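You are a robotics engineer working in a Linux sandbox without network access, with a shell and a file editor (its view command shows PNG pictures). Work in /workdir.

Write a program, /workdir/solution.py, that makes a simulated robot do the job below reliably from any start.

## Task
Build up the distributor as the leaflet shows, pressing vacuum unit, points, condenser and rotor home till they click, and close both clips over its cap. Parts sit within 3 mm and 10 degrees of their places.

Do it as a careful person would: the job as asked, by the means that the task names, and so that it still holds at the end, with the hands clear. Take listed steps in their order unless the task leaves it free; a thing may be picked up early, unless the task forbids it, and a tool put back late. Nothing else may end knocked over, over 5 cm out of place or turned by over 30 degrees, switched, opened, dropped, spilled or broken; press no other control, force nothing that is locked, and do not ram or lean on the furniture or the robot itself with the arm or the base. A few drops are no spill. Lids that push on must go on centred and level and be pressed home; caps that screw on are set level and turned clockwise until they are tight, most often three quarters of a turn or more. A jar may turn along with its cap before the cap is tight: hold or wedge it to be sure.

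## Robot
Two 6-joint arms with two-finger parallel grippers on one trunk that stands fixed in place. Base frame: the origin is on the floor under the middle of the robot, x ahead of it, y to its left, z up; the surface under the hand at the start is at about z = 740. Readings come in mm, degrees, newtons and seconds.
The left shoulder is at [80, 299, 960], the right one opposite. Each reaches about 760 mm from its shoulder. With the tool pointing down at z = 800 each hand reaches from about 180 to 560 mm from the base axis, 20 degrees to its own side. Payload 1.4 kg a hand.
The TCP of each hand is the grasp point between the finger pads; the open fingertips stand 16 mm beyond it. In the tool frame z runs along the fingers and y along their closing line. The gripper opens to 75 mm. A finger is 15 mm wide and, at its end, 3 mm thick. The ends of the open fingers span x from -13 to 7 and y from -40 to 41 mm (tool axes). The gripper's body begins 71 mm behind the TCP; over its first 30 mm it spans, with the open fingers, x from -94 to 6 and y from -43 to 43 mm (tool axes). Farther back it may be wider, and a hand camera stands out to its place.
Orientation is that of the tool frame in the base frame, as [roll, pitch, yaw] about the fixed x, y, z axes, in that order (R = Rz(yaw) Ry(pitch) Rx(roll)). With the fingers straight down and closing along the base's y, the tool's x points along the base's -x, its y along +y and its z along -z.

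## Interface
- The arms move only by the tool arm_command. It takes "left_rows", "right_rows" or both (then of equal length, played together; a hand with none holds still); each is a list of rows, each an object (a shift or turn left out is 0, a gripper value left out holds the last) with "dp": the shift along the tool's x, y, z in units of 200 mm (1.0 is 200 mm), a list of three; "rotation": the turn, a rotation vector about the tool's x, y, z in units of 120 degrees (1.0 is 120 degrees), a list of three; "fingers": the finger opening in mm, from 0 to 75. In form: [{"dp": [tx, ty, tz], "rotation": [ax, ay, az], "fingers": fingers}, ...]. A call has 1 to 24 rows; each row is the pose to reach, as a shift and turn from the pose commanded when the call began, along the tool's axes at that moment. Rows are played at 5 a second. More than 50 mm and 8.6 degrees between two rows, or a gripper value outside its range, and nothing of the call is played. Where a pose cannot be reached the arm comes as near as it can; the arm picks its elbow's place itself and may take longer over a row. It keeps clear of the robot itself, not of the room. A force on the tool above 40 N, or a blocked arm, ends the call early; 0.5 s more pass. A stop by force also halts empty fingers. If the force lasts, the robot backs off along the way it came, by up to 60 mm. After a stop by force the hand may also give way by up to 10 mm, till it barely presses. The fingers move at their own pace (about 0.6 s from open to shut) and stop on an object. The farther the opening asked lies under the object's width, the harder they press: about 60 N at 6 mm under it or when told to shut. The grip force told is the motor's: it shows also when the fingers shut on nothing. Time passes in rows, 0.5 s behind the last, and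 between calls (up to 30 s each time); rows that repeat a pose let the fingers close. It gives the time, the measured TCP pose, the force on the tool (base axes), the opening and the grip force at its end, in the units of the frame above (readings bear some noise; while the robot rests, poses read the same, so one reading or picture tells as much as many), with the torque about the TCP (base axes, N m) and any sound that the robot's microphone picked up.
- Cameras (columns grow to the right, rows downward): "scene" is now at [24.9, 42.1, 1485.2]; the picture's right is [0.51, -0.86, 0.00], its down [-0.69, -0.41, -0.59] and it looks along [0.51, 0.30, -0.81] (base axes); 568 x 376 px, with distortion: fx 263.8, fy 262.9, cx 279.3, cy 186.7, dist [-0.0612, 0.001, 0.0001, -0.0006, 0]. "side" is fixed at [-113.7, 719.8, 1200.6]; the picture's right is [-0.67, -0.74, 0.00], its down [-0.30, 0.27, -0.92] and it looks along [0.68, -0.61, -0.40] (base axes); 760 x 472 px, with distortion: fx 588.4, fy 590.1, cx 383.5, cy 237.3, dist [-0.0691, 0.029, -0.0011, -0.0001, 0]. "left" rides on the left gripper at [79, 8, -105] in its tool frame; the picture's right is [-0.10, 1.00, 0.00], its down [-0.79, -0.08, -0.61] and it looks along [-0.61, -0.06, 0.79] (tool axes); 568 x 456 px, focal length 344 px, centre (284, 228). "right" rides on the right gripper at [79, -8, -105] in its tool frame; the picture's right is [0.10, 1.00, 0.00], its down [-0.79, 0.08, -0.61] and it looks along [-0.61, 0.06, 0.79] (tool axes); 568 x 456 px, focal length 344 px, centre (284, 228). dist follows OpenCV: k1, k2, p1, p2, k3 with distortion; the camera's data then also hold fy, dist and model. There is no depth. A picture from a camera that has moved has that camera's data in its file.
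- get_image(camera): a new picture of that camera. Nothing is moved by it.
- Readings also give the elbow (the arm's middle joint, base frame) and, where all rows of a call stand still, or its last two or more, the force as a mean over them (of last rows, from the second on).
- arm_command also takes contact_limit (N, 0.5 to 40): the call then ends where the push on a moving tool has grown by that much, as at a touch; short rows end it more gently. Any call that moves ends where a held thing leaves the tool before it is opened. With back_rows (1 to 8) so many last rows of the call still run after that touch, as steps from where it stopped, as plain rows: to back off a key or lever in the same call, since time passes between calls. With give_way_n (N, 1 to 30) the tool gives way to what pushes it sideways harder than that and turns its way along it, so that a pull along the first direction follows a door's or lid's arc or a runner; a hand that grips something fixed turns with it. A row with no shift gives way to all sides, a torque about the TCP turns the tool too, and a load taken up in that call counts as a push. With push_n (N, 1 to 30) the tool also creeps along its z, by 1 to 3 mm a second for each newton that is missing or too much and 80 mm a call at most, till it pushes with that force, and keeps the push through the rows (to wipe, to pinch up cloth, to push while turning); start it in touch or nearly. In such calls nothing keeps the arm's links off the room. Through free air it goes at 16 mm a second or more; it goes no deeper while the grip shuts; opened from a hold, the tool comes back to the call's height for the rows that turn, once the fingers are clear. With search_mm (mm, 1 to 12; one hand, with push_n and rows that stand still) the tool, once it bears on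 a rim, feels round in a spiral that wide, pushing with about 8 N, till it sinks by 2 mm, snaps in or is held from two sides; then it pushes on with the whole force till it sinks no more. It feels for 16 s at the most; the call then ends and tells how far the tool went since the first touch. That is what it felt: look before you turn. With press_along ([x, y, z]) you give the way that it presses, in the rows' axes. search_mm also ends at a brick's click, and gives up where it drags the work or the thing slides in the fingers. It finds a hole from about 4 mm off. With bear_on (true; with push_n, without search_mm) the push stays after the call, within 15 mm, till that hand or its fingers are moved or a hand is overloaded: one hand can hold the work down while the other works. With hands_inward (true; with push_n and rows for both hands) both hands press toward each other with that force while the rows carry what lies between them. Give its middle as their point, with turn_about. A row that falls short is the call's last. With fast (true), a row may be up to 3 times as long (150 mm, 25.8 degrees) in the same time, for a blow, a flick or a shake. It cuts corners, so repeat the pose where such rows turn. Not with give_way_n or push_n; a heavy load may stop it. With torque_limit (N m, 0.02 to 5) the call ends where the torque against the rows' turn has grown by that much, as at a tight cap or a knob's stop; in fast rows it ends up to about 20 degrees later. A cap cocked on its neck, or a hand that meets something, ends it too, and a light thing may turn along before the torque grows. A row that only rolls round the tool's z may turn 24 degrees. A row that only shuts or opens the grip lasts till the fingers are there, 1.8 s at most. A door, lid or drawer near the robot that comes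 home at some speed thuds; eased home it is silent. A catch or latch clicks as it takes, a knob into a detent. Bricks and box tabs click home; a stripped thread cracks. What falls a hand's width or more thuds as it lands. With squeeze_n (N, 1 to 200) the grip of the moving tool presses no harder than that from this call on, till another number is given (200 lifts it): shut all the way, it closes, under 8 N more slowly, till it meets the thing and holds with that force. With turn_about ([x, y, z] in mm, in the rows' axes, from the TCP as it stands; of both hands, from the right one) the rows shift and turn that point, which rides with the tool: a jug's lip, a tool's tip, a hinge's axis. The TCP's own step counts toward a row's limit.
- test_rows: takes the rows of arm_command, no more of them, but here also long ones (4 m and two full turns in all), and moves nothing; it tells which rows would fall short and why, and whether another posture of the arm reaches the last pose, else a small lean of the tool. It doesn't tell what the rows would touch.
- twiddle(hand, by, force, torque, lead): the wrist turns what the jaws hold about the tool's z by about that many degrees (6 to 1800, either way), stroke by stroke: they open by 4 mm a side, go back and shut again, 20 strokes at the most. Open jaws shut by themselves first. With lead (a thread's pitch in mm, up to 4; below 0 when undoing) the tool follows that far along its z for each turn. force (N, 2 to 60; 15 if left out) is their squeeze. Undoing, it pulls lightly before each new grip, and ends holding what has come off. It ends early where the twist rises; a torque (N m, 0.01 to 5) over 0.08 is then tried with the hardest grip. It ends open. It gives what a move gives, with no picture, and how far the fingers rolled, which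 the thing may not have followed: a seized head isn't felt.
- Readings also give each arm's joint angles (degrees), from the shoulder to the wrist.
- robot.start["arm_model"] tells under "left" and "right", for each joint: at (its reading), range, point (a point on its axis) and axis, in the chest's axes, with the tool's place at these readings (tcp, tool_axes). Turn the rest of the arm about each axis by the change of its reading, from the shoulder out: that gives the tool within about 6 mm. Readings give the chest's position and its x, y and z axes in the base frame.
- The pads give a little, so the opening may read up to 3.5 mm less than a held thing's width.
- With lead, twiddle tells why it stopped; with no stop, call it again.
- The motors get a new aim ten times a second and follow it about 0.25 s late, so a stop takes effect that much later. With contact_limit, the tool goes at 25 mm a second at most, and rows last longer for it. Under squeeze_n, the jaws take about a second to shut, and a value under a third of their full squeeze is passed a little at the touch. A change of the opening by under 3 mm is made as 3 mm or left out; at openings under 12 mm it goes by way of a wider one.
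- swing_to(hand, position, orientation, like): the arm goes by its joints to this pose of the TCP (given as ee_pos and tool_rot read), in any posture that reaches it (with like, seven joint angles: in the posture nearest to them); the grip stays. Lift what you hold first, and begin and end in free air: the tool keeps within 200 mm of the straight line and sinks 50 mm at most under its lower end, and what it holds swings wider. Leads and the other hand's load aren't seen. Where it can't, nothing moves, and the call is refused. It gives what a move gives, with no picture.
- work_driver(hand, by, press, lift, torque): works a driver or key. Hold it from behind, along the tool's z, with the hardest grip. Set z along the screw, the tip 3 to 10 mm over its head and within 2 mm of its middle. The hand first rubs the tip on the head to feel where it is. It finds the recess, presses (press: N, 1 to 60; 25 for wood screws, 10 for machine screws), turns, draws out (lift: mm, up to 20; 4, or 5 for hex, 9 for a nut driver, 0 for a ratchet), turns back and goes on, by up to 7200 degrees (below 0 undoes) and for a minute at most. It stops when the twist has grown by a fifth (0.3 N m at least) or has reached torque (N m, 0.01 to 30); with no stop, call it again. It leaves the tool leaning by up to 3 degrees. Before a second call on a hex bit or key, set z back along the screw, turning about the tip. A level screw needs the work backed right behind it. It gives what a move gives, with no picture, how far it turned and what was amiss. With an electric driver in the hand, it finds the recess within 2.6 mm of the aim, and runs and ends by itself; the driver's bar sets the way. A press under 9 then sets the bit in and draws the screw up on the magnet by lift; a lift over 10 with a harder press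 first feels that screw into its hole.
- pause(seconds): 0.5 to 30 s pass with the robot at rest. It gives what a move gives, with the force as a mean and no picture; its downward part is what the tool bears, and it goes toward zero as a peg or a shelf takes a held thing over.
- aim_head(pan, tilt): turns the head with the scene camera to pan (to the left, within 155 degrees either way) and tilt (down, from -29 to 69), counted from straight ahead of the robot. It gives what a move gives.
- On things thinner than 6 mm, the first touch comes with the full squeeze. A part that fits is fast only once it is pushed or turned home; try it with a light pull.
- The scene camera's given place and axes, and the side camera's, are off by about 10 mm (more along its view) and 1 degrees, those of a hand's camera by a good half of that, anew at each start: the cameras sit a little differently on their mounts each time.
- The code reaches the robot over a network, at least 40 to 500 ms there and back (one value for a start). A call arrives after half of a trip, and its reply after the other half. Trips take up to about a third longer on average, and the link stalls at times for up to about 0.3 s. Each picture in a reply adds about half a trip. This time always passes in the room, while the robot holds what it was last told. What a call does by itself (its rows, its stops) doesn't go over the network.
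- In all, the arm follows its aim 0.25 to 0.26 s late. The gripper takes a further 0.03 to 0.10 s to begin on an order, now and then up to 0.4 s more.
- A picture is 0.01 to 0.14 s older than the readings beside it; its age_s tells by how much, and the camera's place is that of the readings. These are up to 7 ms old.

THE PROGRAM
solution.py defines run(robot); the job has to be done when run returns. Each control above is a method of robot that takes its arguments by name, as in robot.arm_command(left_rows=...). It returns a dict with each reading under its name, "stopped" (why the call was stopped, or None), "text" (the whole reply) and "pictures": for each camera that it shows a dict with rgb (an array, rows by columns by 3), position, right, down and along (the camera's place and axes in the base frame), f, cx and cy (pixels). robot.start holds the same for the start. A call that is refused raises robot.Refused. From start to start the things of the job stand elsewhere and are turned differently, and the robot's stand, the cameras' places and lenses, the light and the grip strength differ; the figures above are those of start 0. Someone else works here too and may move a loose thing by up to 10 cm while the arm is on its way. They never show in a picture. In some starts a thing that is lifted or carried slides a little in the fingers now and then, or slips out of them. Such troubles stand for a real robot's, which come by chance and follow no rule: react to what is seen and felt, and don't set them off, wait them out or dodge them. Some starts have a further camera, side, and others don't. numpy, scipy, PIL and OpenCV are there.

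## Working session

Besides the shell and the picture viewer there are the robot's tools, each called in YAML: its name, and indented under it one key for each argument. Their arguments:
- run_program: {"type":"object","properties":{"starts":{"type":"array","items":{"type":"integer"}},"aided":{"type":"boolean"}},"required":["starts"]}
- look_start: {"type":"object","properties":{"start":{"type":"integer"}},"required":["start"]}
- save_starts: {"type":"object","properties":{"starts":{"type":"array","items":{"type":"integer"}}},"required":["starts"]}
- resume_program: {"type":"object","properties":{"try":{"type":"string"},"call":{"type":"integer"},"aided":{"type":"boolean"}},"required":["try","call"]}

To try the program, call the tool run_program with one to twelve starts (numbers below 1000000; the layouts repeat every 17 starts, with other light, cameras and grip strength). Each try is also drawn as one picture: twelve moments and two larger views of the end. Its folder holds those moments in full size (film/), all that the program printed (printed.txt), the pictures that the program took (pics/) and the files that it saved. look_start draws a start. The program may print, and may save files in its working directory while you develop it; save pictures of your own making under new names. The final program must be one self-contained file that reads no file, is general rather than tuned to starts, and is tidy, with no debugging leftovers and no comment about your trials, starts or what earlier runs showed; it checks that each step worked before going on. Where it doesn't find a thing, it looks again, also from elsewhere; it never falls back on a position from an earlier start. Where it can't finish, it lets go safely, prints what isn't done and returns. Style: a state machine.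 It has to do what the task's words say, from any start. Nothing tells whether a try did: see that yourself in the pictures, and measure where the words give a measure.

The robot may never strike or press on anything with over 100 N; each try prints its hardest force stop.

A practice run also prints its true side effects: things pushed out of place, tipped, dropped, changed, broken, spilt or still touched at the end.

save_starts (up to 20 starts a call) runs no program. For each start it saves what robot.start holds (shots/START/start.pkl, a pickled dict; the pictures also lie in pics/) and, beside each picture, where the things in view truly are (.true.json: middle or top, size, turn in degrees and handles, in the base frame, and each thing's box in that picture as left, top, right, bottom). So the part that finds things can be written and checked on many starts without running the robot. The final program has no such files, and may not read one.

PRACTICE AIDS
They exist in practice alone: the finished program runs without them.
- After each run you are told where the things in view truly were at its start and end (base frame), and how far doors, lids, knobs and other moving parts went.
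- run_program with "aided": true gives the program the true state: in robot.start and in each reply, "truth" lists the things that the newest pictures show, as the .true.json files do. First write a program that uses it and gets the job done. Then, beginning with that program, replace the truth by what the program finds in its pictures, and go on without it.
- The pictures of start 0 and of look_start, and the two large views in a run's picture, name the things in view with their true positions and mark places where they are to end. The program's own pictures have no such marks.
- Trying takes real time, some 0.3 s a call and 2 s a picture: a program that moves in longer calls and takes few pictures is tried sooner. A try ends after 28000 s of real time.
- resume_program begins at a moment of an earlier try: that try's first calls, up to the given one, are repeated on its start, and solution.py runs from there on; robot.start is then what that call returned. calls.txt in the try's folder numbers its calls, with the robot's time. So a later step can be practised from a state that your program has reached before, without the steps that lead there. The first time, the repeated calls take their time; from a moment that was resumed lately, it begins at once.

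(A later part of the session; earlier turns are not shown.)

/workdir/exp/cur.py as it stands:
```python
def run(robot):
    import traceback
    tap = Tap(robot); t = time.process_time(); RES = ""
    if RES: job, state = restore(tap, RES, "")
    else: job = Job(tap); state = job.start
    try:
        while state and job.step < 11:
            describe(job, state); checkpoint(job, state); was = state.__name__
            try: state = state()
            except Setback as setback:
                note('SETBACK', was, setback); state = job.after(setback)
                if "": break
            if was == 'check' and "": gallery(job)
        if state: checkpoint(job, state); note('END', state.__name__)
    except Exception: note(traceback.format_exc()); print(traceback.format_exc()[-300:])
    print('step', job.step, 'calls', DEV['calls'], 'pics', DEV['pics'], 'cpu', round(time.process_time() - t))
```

```bash
cd /workdir && ls && wc -l src/*.py && cat build.sh mk.sh
```

```text
__pycache__
ba.py
ba0.pkl
ba1.pkl
build.sh
ck.py
crops.py
dev.py
ed.py
exp
fing.pkl
fm.py
g1.py
g2.py
house.pkl
house2.pkl
kfit.py
kin0.py
lag.py
lg.sh
maps.py
mc.py
mdl.py
mk.sh
mont.py
p1.py
parts0.pkl
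parts1.pkl
pics
plot.py
runs
sfm.py
shade.py
shots
sim.py
solution.py
src
src_bak1
src_bak2
src_bak3
src_bak4
src_bak5
src_bak6
src_bak7
st.sh
start0
t1.py
t10.py
t11.py
t12.py
t13.py
t14.py
t15.py
t16.py
t17.py
t18.py
t19.py
t2.py
t20.py
t21.py
t22.py
t23.py
t24.py
t25.py
t26.py
t27.py
t28.py
t29.py
t3.py
t30.py
t31.py
t4.py
t40.py
t41.py
t42.py
t43.py
t44.py
t45.py
t46.py
t47.py
t48.py
t49.py
t5.py
t50.py
t51.py
t52.py
t53.py
t54.py
t55.py
t56.py
t57.py
t58.py
t59.py
t6.py
t60.py
t61.py
t62.py
t7.py
t8.py
t9.py
tab.py
v
viz.py
   199 src/a_geom.py
   164 src/b_models.py
   331 src/c_fit.py
   281 src/d_arm.py
   378 src/e_world.py
   458 src/f_plan.py
   186 src/g_crew.py
   593 src/h_job.py
    86 src/kin0.py
   147 src/z_dev.py
  2823 total
#!/bin/bash
# usage: build.sh [extra files]
cd /workdir; python3 - "$@" <<'P'
import sys,glob
fs=sorted(glob.glob('src/[a-h]_*.py'))+sys.argv[1:]
open('solution.py','w').write('\n\n'.join(open(f).read().strip('\n')+'\n' for f in fs))
P
python3 -m py_compile solution.py
#!/bin/bash
# usage: mk.sh UNTIL_STEP [RUN CALL]
cd /workdir; cat > exp/cur.py <<Q
def run(robot):
    import traceback
    tap = Tap(robot); t = time.process_time(); RES = "$2"
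    if RES: job, state = restore(tap, RES, "$3")
    else: job = Job(tap); state = job.start
    try:
        while state and job.step < $1:
            describe(job, state); checkpoint(job, state); was = state.__name__
            try: state = state()
            except Setback as setback:
                note('SETBACK', was, setback); state = job.after(setback)
                if "$STOP": break
            if was == 'check' and "$GALLERY": gallery(job)
        if state: checkpoint(job, state); note('END', state.__name__)
    except Exception: note(traceback.format_exc()); print(traceback.format_exc()[-300:])
    print('step', job.step, 'calls', DEV['calls'], 'pics', DEV['pics'], 'cpu', round(time.process_time() - t))
Q
./build.sh src/z_dev.py $EXTRA exp/cur.py
```

```bash
cd /workdir && cat src/h_job.py
```

```text
# ----------------------------------------------------------------------------------------------
# The job as a state machine: each state does one step, checks it and returns the next state
# ----------------------------------------------------------------------------------------------

PATIENCE = 24
PRESSES = [(8, 0, 0), (14, 0, 0), (19, 0, 0), (24, 0, 0), (24, 0, 3), (24, 0, -3), (29, 0, 0), (29, 2, 0), (29, -2, 0),
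           (34, 0, 0), (34, 0, 4), (34, 0, -4)]
GRIP_SPREAD = np.array([0.9, 0.7, 0.9, 1.0, 0.7, 1.5])
FINGER_FACES = np.array([[1, 0, 0], [0, cos(12), sin(12)], [0, -cos(12), sin(12)], [-cos(42), 0, sin(42)]])
CLIP_ARC = [(62, 100), (42, 108)] + [(35 + angle / 18, angle) for angle in range(98, 0, -8)]
ASIDES = [0.8 * math.sqrt(max(k - 1, 0)) * np.array([cos(137 * k), sin(137 * k)]) for k in range(14)]


class Job(Crew):
    def __init__(self, robot):
        super().__init__(robot)
        self.step, self.seated, self.open_clips = 0, [], [1, -1]
        self.part = self.move = self.way_out = self.last_place = self.oriented = None
        self.tries, self.clicks, self.presses, self.shunned, self.unhemmed = 0, 0, [], [], []

    # ---- what is where

    @property
    def seat(self):
        return SEATS[self.step]

    @property
    def loose(self):
        return [thing for thing in self.world.things if thing.kind in GRASPS and thing not in self.seated]

    def others(self, *parts):
        return [thing for thing in self.world.things if thing not in parts]

    def base_frame(self, seat):
        """Where a seat's base is, or will be."""
        placed = [thing.frame for thing in [self.housing] + self.seated if thing.kind is seat.base]
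        return placed[0] if placed else self.housing.frame @ [s for s in SEATS if s.kind is seat.base][-1].frames[0]

    def track_assembly(self, view):
        for thing in [self.housing] + [thing for thing in self.seated if thing.kind in (PLATE, SHAFT)]:
            self.world.track(view, thing)

    def free_spots(self, part):
        """Some places on the bare bench where a part could be laid down."""
        radius = part.kind.mesh.radius
        places = carry(self.housing.frame, [(x, y, 0) for x in range(-170, 60, 25) for y in range(-380, 381, 25)
                                            if math.hypot(x, y) > 140 + radius])
        places = np.array([place for place in places if place[0] > 270
                           and points_gap(self.others(part), place[None] + 15 * UP, 200) > radius + 35])
        handy = [(360, 0), (400, 150), (400, -150), (400, 300), (400, -300), part.middle[:2]]
        return np.unique([places[np.linalg.norm(places[:, :2] - near, axis=1).argmin()] for near in handy], axis=0)

    # ---- planning

    def planner(self, part, others):
        seat = next(seat for seat in SEATS[self.step:] if seat.kind is part.kind)
        shunned = [(arm, tool) for kind, arm, tool in self.shunned if kind is part.kind]
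        return Planner(self.arms, others, part, seat, self.base_frame(seat), shunned, np.interp(self.tries, (4, 10), (2, 0.2)))

    def best_move(self, parts, leave_out=()):
        """The best move that brings one of these parts to its seat or nearer to it."""
        moves = []
        for part in parts:
            planner = self.planner(part, self.others(part, *leave_out))
            moves.append(planner.plan(self.free_spots(part)))
        return min(filter(None, moves), key=lambda move: move.cost + 4 * (not move.final), default=None)

    def rescue(self):
        """The move that takes a later part from where the assembly would come to hem it in."""
        for part in self.loose:
            turn = next(index for index, seat in enumerate(SEATS) if seat.kind is part.kind)
            if turn > self.step and part not in self.unhemmed:
                ahead = SEATS[self.step:turn]
                then = [thing for thing in self.others(part) if thing.kind not in [seat.kind for seat in ahead]]
                then += [Thing(seat.kind, self.base_frame(seat) @ seat.frames[0]) for seat in ahead]
                later = min(self.planner(part, then).picks().values(), default=math.inf)
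                if later < 3.5:
                    self.unhemmed.append(part)
                    continue
                planner = self.planner(part, self.others(part))
                picks = planner.picks()
                if not picks and not self.unblock([part]):
                    return planner.shove()
                if min(picks.values(), default=math.inf) < later - 1.5:
                    return planner.relay(picks, self.free_spots(part))
        return None

    def unblock(self, parts):
        """The move of a loose part that is in the way of these."""
        def nearness(thing):
            return min(norm(thing.middle - other.middle) for other in parts + [self.housing]) - thing.kind.mesh.radius

        near = sorted((thing for thing in self.loose if thing not in parts), key=nearness)
        count = next((count for count in range(1, len(near) + 1) if self.best_move(parts, near[:count])), 0)
        for blocker in reversed(near[:count]):
            planner = self.planner(blocker, self.others(blocker))
            move = planner.relay(planner.picks(), self.free_spots(blocker))
            if move:
                return move
        return None

    # ---- states: finding and choosing

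    def start(self):
        self.survey()
        return self.choose

    def choose(self):
        """Plans the next move."""
        self.tries, self.presses = self.tries + 1, list(PRESSES)
        if self.tries > PATIENCE:
            return self.give_up
        if self.step == len(SEATS):
            return self.close_clip if self.open_clips else self.review
        due = [part for part in self.loose if part.kind is self.seat.kind]
        if not due:
            return self.seek
        if self.seat.kind is CAP and due[0] is not self.oriented:
            return self.orient
        self.move = (self.rescue() or self.best_move(due) or self.unblock(due)
                     or self.planner(due[0], self.others(due[0])).shove())
        if self.move is None:
            self.last_place = due[0].middle
            self.world.things.remove(due[0])
            raise Setback(f"no way was found to seat the {self.seat.kind.name}")
        self.part = self.move.part
        return self.approach

    def seek(self):
        """Searches the bench for the part that is due, first round where it was last."""
        kind, region = self.seat.kind, self.bench(240 + 12 * self.tries)
        near = 0 if self.last_place is None else np.linalg.norm((GRID - self.last_place)[..., :2], axis=2)
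        for view in self.sweep(region * (1 + 30 * np.exp(-(near / 110) ** 2)), 14):
            self.study(view, [kind], region, anyhow=True)
            if any(part.kind is kind for part in self.loose):
                return self.choose
        return self.seek_aloft

    def seek_aloft(self):
        """Searches the housing, and what is built on it, for the part that is due."""
        kind = self.seat.kind
        for distance in (200, 250) * 3:
            view = self.look_at(carry(self.housing.frame, (0, 0, 70)), distance + kind.mesh.radius)
            if view:
                self.world.track(view, self.housing)
                fit = best_of(self.world.perched(view, kind))
                if fit:
                    self.world.add(view, kind, fit)
                    return self.choose
        self.tries += 6
        raise Setback(f"the {kind.name} was not found")

    def orient(self):
        """Looks at the cap from the side, as only its lugs tell how it is turned."""
        cap = self.world.find(CAP)[0]
        for distance in (260, 300, 260, 340):
            view = self.look_at(cap.middle, distance)
            if view:
                self.last_place, cap = cap.middle, self.world.find_again(view, cap)
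                if cap is None:
                    raise Setback("the cap is no longer where it was")
                self.oriented = self.world.orient(view, cap)
                if self.oriented:
                    return self.choose
        self.oriented = cap
        return self.choose

    # ---- states: taking a part

    def grasp_pose(self, height):
        return withdrawn(self.part.frame @ self.move.grasp.tool, height)

    def approach(self):
        """Hovers over the part and makes sure that it still lies as planned."""
        arm, old = self.move.arm, self.part
        self.travel(arm, raised(arm, self.grasp_pose(24), HOVER - 24), self.move.grasp.opening)
        view, planned = self.look(arm), carry(old.frame, old.kind.mesh.points)
        if norm(old.middle - self.housing.middle) < 170:
            self.track_assembly(view)
        self.last_place, self.part = old.middle, self.world.find_again(view, old)
        if self.part is None:
            raise Setback(f"the {old.kind.name} is no longer where it was")
        moved = np.linalg.norm(carry(self.part.frame, old.kind.mesh.points) - planned, axis=1).max()
        if moved > 7 or min(joint_room(arm.joints_for(self.grasp_pose(height))) for height in (0, 18)) < 1:
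            return self.choose
        return self.shove if self.move.shoved else self.grip

    def shove(self):
        """Shoves a part that the fingers cannot get round to a better place."""
        arm, part, goal = self.move.arm, self.part, self.move.goal
        self.way_out = self.grasp_pose(25)
        arm.glide(self.grasp_pose(12), 4)
        arm.settle(self.grasp_pose(0), 1.5)
        arm.glide(goal @ self.move.grasp.tool, 2, free=False)
        self.world.things.remove(part)
        self.leave(goal, resting_doubt(part.kind, goal, 10, 20))
        return self.choose

    def grip(self):
        """Goes down round the part, closes the fingers and lifts it, unless it is in its seat already."""
        arm, part = self.move.arm, self.part
        self.way_out = self.grasp_pose(25)
        arm.glide(self.grasp_pose(18), 4)
        view = self.look(arm)
        if not (self.world.track(view, part) or self.world.hides(view, part)):
            raise Setback(f"the {part.kind.name} is not between the fingers")
        arm.glide(self.grasp_pose(5), 2.5)
        arm.settle(self.grasp_pose(0), 0.9)
        if arm.miss(self.grasp_pose(0)) > 6:
            raise Setback(f"the fingers do not get round the {part.kind.name}")
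        lying = inv(arm.tool) @ part.frame
        self.close_on(lying, self.world.doubt(view, part))
        self.world.things.remove(part)
        if not (self.move.final and self.docked):
            sunk = part.kind is SHAFT and part.frame[2, 2] > 0.95
            arm.glide(shift(0, 0, 48 if sunk else 12) @ arm.tool, 2.5, free=False)
            self.rise(arm, 30)
        self.way_out = None
        turned = [arm.load.frame @ pose(rz(turn)) for turn in (-15, 15) if part.kind in TURN_IN_GRIP]
        if not self.world.track_load(self.look(arm), lying, *turned):
            raise Setback(f"the {part.kind.name} is not seen in the fingers")
        return self.convey

    def close_on(self, lying, doubt):
        """Shuts the fingers on the part, which lies at this frame in the tool's axes and is squared by them."""
        arm, grasp, kind = self.move.arm, self.move.grasp, self.part.kind
        arm.set_fingers(0)
        if not grasp.width - 3.5 < arm.opening < grasp.width + (2.8 if grasp.firm else 4):
            raise Setback(f"the fingers did not close on the {kind.name} as they should")
        middle, across = carry(lying, grasp.middle), lying[:3, :3] @ grasp.square[:3, 1]
        squaring = rotmat(unit(np.cross(across, (0, 1, 0))) * angle_between(across, (0, 1, 0)))
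        held = pose(squaring, middle * [1, 0, 1]) @ shift(*-middle) @ lying
        arm.load = Thing(kind, held, doubt + doubt_about(held, middle * [1, 0, 1], GRIP_SPREAD))
        if kind in TURN_IN_GRIP:
            arm.load.doubt += doubt_about(np.eye(4), grasp.middle, [0, 0, 0, 0, 0, 6])

    def sight(self):
        """Measures the load and what it is to go into."""
        view = self.look(self.move.arm)
        if not self.world.track_load(view):
            raise Setback(f"the {self.part.kind.name} is not seen in the fingers")
        self.track_assembly(view)

    def convey(self):
        """Plans again with the grasp as it turned out."""
        arm, planned = self.move.arm, self.move
        slid = norm(carry(arm.load.frame - inv(planned.grasp.tool), planned.grasp.middle))
        grasp = Grasp(inv(arm.load.frame), planned.grasp.middle, planned.grasp.width, planned.grasp.play,
                      firm=planned.grasp.firm and slid < 7)
        if planned.final and self.docked:
            planned.grasp = grasp
            return self.line_up
        planner, held = self.planner(self.part, self.world.things), {(arm, grasp): 0}
        move = planner.seatings(held, least_room=-0.8).get((arm, grasp)) if planned.final else None
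        self.move = (move or planner.relay(held, self.free_spots(self.part))
                     or Move(0, self.part, arm, grasp, self.part.frame))
        return self.line_up if self.move.final else self.set_down

    def set_down(self):
        """Lays the part on the bench."""
        arm, kind, goal = self.move.arm, self.part.kind, self.move.goal
        self.travel(arm, raised(arm, goal @ inv(arm.load.frame), 25))
        self.world.track_load(self.look(arm))
        arm.glide(shift(0, 0, 4) @ goal @ inv(arm.load.frame), 3)
        arm.glide(shift(0, 0, -1) @ goal @ inv(arm.load.frame), free=False)
        arm.set_fingers(self.move.grasp.opening)
        self.leave(kind.lying_near(goal), resting_doubt(kind, goal, 6, 10))
        return self.choose

    def leave(self, frame, doubt):
        """Notes where the part was left and draws the fingers back from it."""
        arm = self.move.arm
        self.part, arm.load, self.way_out = Thing(self.part.kind, frame, doubt), None, None
        self.world.things.append(self.part)
        arm.glide(shift(0, 0, 18) @ arm.tool if self.move.final else withdrawn(arm.tool, 22), 3, free=False)

    # ---- states: seating a part

    @property
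    def way(self):
        return self.base_frame(self.seat)[:3, :3] @ self.seat.way

    def place_near(self, frame):
        """Of the places that the seat allows, the one nearest to a frame."""
        return min((self.base_frame(self.seat) @ place for place in self.seat.frames),
                   key=lambda place: norm(step_between(place, frame)))

    @property
    def goal(self):
        return self.place_near(self.move.goal)

    def across(self, amounts):
        """A vector at right angles to the way in."""
        first = unit(np.cross(self.way, (0, 1, 0) if self.seat.way[2] else UP))
        return amounts[0] * first + amounts[1] * np.cross(self.way, first)

    def seat_pose(self, out, aside=(0, 0), twist=0):
        """The tool's pose with the part so far out of its seat, aside, and twisted about the way in."""
        part = self.goal @ pose(rotmat(self.seat.way * twist))
        return shift(*(self.across(aside) - self.way * out)) @ part @ inv(self.move.arm.load.frame)

    def offset(self, aside=(0, 0)):
        """How far the load is out of its seat, and how far off the line that leads there."""
        arm = self.move.arm
        miss = ((arm.tool - self.seat_pose(0, aside)) @ arm.load.frame)[:3, 3]
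        return -miss @ self.way, norm(np.cross(miss, self.way))

    @property
    def docked(self):
        """Whether the load is in the mouth of its seat."""
        out, off = self.offset()
        return -4 < out < self.seat.mouth + 2.5 and off < 4

    def line_up(self):
        """Brings the part before the mouth of its seat."""
        arm, seat, self.clicks = self.move.arm, self.seat, self.link.clicks
        if not self.docked:
            gap = next((gap for gap in (24, 20, 16)
                        if joint_room(arm.joints_for(self.seat_pose(seat.mouth + gap))) > 1), 12)
            self.travel(arm, arm.reach(self.seat_pose(seat.mouth + gap)))
            self.sight()
        self.way_out = self.seat_pose(seat.mouth + 12)
        arm.glide(self.seat_pose(seat.mouth + 8), 3)
        self.sight()
        return self.insert

    def ease(self):
        """Takes the strain off the arm where the load is."""
        arm = self.move.arm
        joints = arm.joints_for(self.seat_pose(self.offset()[0] + 0.5) @ inv(arm.tweak))
        arm.bear([(arm.joints if joint_room(joints) < 0 else joints, np.zeros(3))], self.goal[:3, 3])

    def wiggle(self, out, force, twist, aside=(0, 0)):
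        """Presses the load lightly and twists it to and fro."""
        arm = self.move.arm
        path = [arm.joints_for(self.seat_pose(out, aside, twist * sin(angle)) @ inv(arm.tweak))
                for angle in range(0, 361, 24)]
        path = [joints for joints in path if joint_room(joints) >= 0] or [arm.joints]
        arm.follow(path, arm.strain(force * self.way, self.goal[:3, 3]), free=False)

    def creep_up(self, aside):
        """Comes close to the mouth in short steps that correct the load's place across the way."""
        arm, mouth = self.move.arm, self.seat.mouth
        for gap in (4.5, 2.5, 2, 1.5, 1.5):
            arm.glide(self.seat_pose(mouth + gap, aside), 1)
            out, off = self.offset(aside)
            if gap < 3 and off < 0.5 or out < mouth + 0.5 and off < 1:
                break

    def insert(self):
        """Slides the part in, and tries again, more and more aside, while it stays on the rim."""
        arm, seat = self.move.arm, self.seat
        for count, aside in enumerate(ASIDES):
            self.creep_up(aside)
            arm.glide(self.seat_pose(seat.inside - 2, aside), 0.9, free=False)
            self.wiggle(seat.inside - 2, 2 * (not seat.let_go), 10 if seat.turned_in else 3, aside)
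            self.sight()
            if self.offset()[0] < np.interp(count, (1, 6), (seat.inside, seat.mouth - 1)):
                arm.glide(self.seat_pose(seat.let_go), 2, free=False)
                return self.press if seat.clicks else self.bed_in
            self.ease()
            arm.glide(self.seat_pose(seat.mouth + 8), 2.5)
        raise Setback(f"the {seat.kind.name} does not go in")

    def bed_in(self):
        """Works a part that does not click down into its seat and sets its turn right."""
        arm = self.move.arm
        if not self.seat.let_go:
            self.wiggle(0, 4, 3)
            self.sight()
            if abs(step_between(self.goal, arm.tool @ arm.load.frame)[5]) > 2:
                with contextlib.suppress(Setback):
                    arm.glide(self.seat_pose(0), 1, free=False)
        return self.release

    @property
    def clicked(self):
        return self.link.clicks > self.clicks

    def press_till_click(self, arm, tool, way, point, play):
        """Presses in short strokes, harder and harder and rocking a little, while the hand stays in its place."""
        while self.presses and not self.clicked:
            force, *rock = self.presses.pop(0)
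            with contextlib.suppress(Setback):
                level, push = arm.reach(tool), force * way
                rocked = arm.reach(pose(rotmat(tool[:3, :2] @ rock), point) @ shift(*-point) @ tool)
                arm.bear([(level, push), (rocked, push), (level, 3 * way)], point)
            if arm.miss(tool) > play:
                break
        return self.clicked

    def press(self):
        """Presses the part home, and lines it up again where a blocked arm has backed off with it."""
        self.wiggle(0, 4, 3)
        if self.press_till_click(self.move.arm, self.seat_pose(0), self.way, self.goal[:3, 3], 9):
            return self.release
        return self.line_up if self.presses else self.shift_grip

    def shift_grip(self):
        """Lets the part right itself in its seat and takes it again, farther from the rim."""
        arm, grasp = self.move.arm, self.move.grasp
        self.tries += 2
        if grasp.shifted or self.offset()[0] > self.seat.mouth + 1:
            raise Setback(f"the {self.part.kind.name} does not click")
        grasp.shifted, self.presses = True, list(PRESSES)
        self.ease()
        arm.set_fingers(grasp.opening)
        if self.clicked:
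            return self.release
        arm.glide(shift(*(-3 * self.way)) @ arm.tool)
        resting = near_place(self.part.kind, shift(*(-1.5 * self.way)) @ self.goal, [0.6, 0.6, 0.6, 1, 1, 1])
        self.close_on(inv(arm.tool) @ resting.frame, resting.doubt)
        self.sight()
        return self.press

    def release(self):
        """Takes the strain off the arm and lets go of the part in its seat."""
        arm = self.move.arm
        self.ease()
        arm.set_fingers(self.move.grasp.opening)
        self.leave(self.goal, doubt_about(self.goal, self.goal[:3, 3], ASKEW_SPREAD))
        self.rise(arm, 35)
        return self.check

    def sits(self):
        return self.seat.holds(self.part, self.place_near(self.part.frame))

    def inspect(self):
        """Looks at the part that was let go, from elsewhere too, till it is seen to sit right."""
        view = self.look(self.move.arm)
        for distance in (160, 200, 240, None):
            if view:
                self.track_assembly(view)
                self.part = self.world.track_seated(view, self.part, self.goal)
            if distance is None or self.part in self.world.marks and self.sits():
                break
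            view = self.look_at(self.part.middle, distance + 2 * self.part.kind.mesh.radius)
        if self.part not in self.world.marks:
            self.last_place = self.part.middle
            self.world.things.remove(self.part)
            raise Setback(f"the {self.part.kind.name} is not seen in its seat")

    def check(self):
        """Makes sure that the part has clicked, or else that it is seen to sit in its place."""
        kind = self.part.kind
        if not (self.seat.clicks and self.clicked):
            self.inspect()
            if self.seat.clicks or not self.sits():
                raise Setback(f"the {kind.name} does not sit right")
        self.tries, self.shunned = 0, []
        if self.step + 1 < len(SEATS) and SEATS[self.step + 1].turned_in:
            self.step += 1
            if not self.sits():
                return self.choose
        turn = step_between(self.place_near(self.part.frame), self.part.frame)[5]
        self.world.things.remove(self.part)
        self.seated.append(near_place(kind, self.base_frame(self.seat) @ self.seat.frames[0] @ pose(rz(turn)), SNUG_SPREAD))
        self.world.things.append(self.seated[-1])
        self.step += 1
        return self.choose

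    # ---- states: the clips and the end

    def clip_way(self, side, rot):
        """Tool poses that bring the shut fingertips under a clip's tab and lift it up to the cap."""
        hinge = clip_frame(self.housing.frame, side, 0)
        return [pose(hinge[:3, :3] @ rot, carry(hinge, (0, radius * sin(angle), radius * cos(angle))))
                @ shift(*-FINGERTIP) for radius, angle in CLIP_ARC]

    def plan_clip(self, side):
        """The arm that closes a clip best, and the tool's turn in the axes of the clip's hinge."""
        options, inward = [], -side * self.housing.frame[:3, 1]
        for swing, lean, roll in itertools.product(range(-75, 76, 15), (55, 45, 35, 25), range(0, 360, 15)):
            rot = rz(swing) @ rx(-lean) @ rz(roll) @ DOWN
            ramp = (FINGER_FACES @ rot[2]).max()
            way = self.clip_way(side, rot) if ramp > sin(21) else []
            for arm in self.arms:
                path = [arm.joints_for(tool) for tool in way[::2] + way[-1:]]
                if path and min(map(joint_room, path)) > 4:
                    strain = arm.strain(25 * inward, carry(way[-1], FINGERTIP), path[-1])
                    cost = 10 * max(0, 0.65 - ramp) + abs(swing) / 40 + np.abs(strain).max() / 10
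                    options.append((cost + max(0, 2 - joint_room(path[-1] + strain)) / 4, arm, rot, path))
        best = None
        for cost, arm, rot, path in sorted(options, key=lambda option: option[0]):
            if best is None or cost < best[0]:
                away = min(arm_gap(self.others(*self.seated, self.housing, *self.world.find(CLIP)), arm, joints, 0)
                           for joints in path)
                close = min(things_gap(self.seated, shift(*(-12 * inward)) @ arm.tool_at(joints), 0) for joints in path)
                cost += max(0, 15 - away) / 3 + max(0, 15 - close) / 2
                if away > 4 and close > 10 and (best is None or cost < best[0]):
                    best = cost, arm, rot
        if best is None:
            raise Setback("a clip is out of reach")
        return best[1:]

    def close_clip(self):
        """Lifts a clip with the fingertips and presses it over the cap till it clicks."""
        side, self.move, self.clicks = self.open_clips[0], None, self.link.clicks
        arm, rot = self.plan_clip(side)
        self.travel(arm, arm.reach(self.clip_way(side, rot)[0]), 0)
        self.track_assembly(self.look(arm))
        way, inward = self.clip_way(side, rot), -side * self.housing.frame[:3, 1]
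        self.way_out = shift(*(-50 * inward)) @ way[-1]
        arm.glide(way[1], 3)
        arm.follow([arm.reach(tool) for tool in way[2:]], free=False)
        arm.glide(shift(*(-10 * inward)) @ way[-1], 2.5, free=False)
        arm.settle(shift(*(-5 * inward)) @ way[-1], 1.2)
        arm.glide(way[-1], 1, free=False)
        if not self.press_till_click(arm, way[-1], inward, carry(way[-1], FINGERTIP), 15):
            raise Setback("a clip does not click")
        self.open_clips.pop(0)
        self.clips[side].frame = clip_frame(self.housing.frame, side, 0)
        self.back_out(arm)
        return self.choose

    def review(self):
        """Looks the work over till the cap is seen in its seat and each clip against it."""
        def worth(arm, joints):
            return -abs(carry(inv(self.housing.frame), arm.tool_at(joints)[:3, 3])[1] - 80 * sum(unseen)) / 40

        place, unseen, sprung, cap_sits = self.seated[-1].prior, {1, -1}, set(), False
        for distance in (250, 280) * 3:
            view = self.look_at(place[:3, 3], distance, worth=worth) if unseen or not cap_sits else None
            if view:
                self.world.track(view, self.housing)
                self.seated[-1] = cap = self.world.track_seated(view, self.seated[-1], place)
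                cap_sits = cap_sits or cap in self.world.marks and SEATS[-1].holds(cap, place)
                angles = {side: self.clip_angle(view, side) for side in unseen}
                unseen -= {side for side, angle in angles.items() if angle in (0, 15)}
                sprung |= {side for side, angle in angles.items() if angle}
        self.open_clips = list(sprung & unseen)
        if not cap_sits:
            self.step -= 1
            return self.give_up
        return self.choose if self.open_clips else self.finish

    def finish(self):
        self.park()
        print("The distributor is built up and both clips are closed.")

    # ---- states: after a setback

    def after(self, setback):
        print(f"Setback: {setback}")
        self.tries += 1
        return self.recover if self.tries < PATIENCE + 6 else self.give_up

    def back_out(self, arm):
        way_out, self.way_out = self.way_out, None
        if way_out is not None:
            arm.glide(way_out, 3, free=False)

    def recover(self):
        """Backs out of where the arm was stopped, and has what it still holds laid down."""
        arm, move = self.working, self.move
        if self.floor:
            return self.start
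        if move and arm is move.arm:
            self.shunned.append((move.part.kind, arm, move.grasp.tool))
            if arm.load:
                arm.set_fingers(0)
            if arm.load and arm.opening < move.grasp.width - 5:
                self.last_place, arm.load = carry(arm.tool, arm.load.middle), None
            if arm.load is None:
                arm.set_fingers(move.grasp.opening)
            elif move.final and (self.seat.turned_in or self.docked and self.clicked):
                return self.release
        if arm:
            self.back_out(arm)
        if arm and arm.load:
            move.final = False
            return self.convey
        return self.choose

    def give_up(self):
        """Lets go, clears the hands and tells what is left to do."""
        left = [seat.kind.name for seat in SEATS[self.step:] if not seat.turned_in or seat is self.seat]
        print("Not done:", ", ".join(left + ["clip"] * len(self.open_clips)))
        with contextlib.suppress(Setback):
            if self.working and self.working.load:
                self.working.load = None
                self.working.set_fingers(self.move.grasp.opening)
            self.park()


def run(robot):
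    job = Job(robot)
    state = job.start
    while state:
        try:
            state = state()
        except Setback as setback:
            state = job.after(setback)
```

```bash
cd /workdir && ./mk.sh 11 && time OMP_NUM_THREADS=1 python3 sim.py 0 3 12 2>&1 | tail -40; cat st.sh lg.sh
```

```text
0 42s shaf:L-6/-5> vacu:L20/24(2) plat:L10/10(0) poin:L27/-39> poin:L-0/0(0) cond:L0/0(0) shaf:L18/-50(6) shaf:L10/10(1) weig:L20/20(3) weig:L24/24*r3> weig:L20/20(3) roto:L0/0(3) cap:L-10/-10(3)
3 161s vacu:R23/24(2) plat:R-10/-10(1) poin:R45/45*> poin:R27/-39> poin:R-0/-0(0) cond:R45/45*> cond:R0/-0(0) cap:R-0/-0> shaf:R45/-20(4) shaf:R-0/-0(0) weig:R10/10(2) weig:R41/41*r5> weig:R10/10(2) roto:R-10/-10(0) cap:R0/-0(0)
12 11s shaf:L16/15> vacu:L15/18(2) plat:L10/10(1) poin:L36/36> poin:L27/-39> poin:L9/9(0) cond:L18/18(2) shaf:R35/-30(5) shaf:R-0/-0(0) weig:R10/10(1) weig:R0/-0(5) roto:R-0/0(1) cap:R-0/-0(0)
#!/bin/bash
# st.sh RUN... : one line per pick
for r in "$@"; do for d in /workdir/runs/${r}*; do echo "== $(basename $d)"; grep -h "STATE\|SETBACK\|TEXT\|Trace" $d/log.txt | awk '{c=$1; sub(/\[/,"",c); $1=$2=$3=""; $0=$0; if ($1=="STATE" && $2=="approach") { n=($3=="vacuum")?1:0; printf "\n%s %s %s %s:", c, $3,substr($(4+n),1,1),$(6+n)} else if ($1=="TEXT") { if ($2!="None") printf "STOP "; if ($0 ~ /snap|click/) printf "* "; if ($0 ~ /pop/) printf "POP "; if ($0 ~ /thud/) printf "THUD ";} else if ($1=="SETBACK") {$1=$2=""; printf "<%s:%s> ", c, $0} else if ($2 !~ /^(grip|convey|choose|release|check|line_up|recover)$/) printf "%s ", $2}'; echo; done; done
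#!/bin/bash
# lg.sh RUN [pattern to drop]
F=/workdir/runs/$1/log.txt; [ -f $F ] || F=$(ls /workdir/runs/$1*/log.txt | head -1)
grep -v "${2:-saw . housing}" $F | sed -e 's/  */ /g' -e 's/\[ /[/g' -e 's/ noise.*//' -e 's/ t[0-9]* p/ p/' | cut -c1-190
real	3m36.248s
user	3m35.158s
sys	0m0.149s
```

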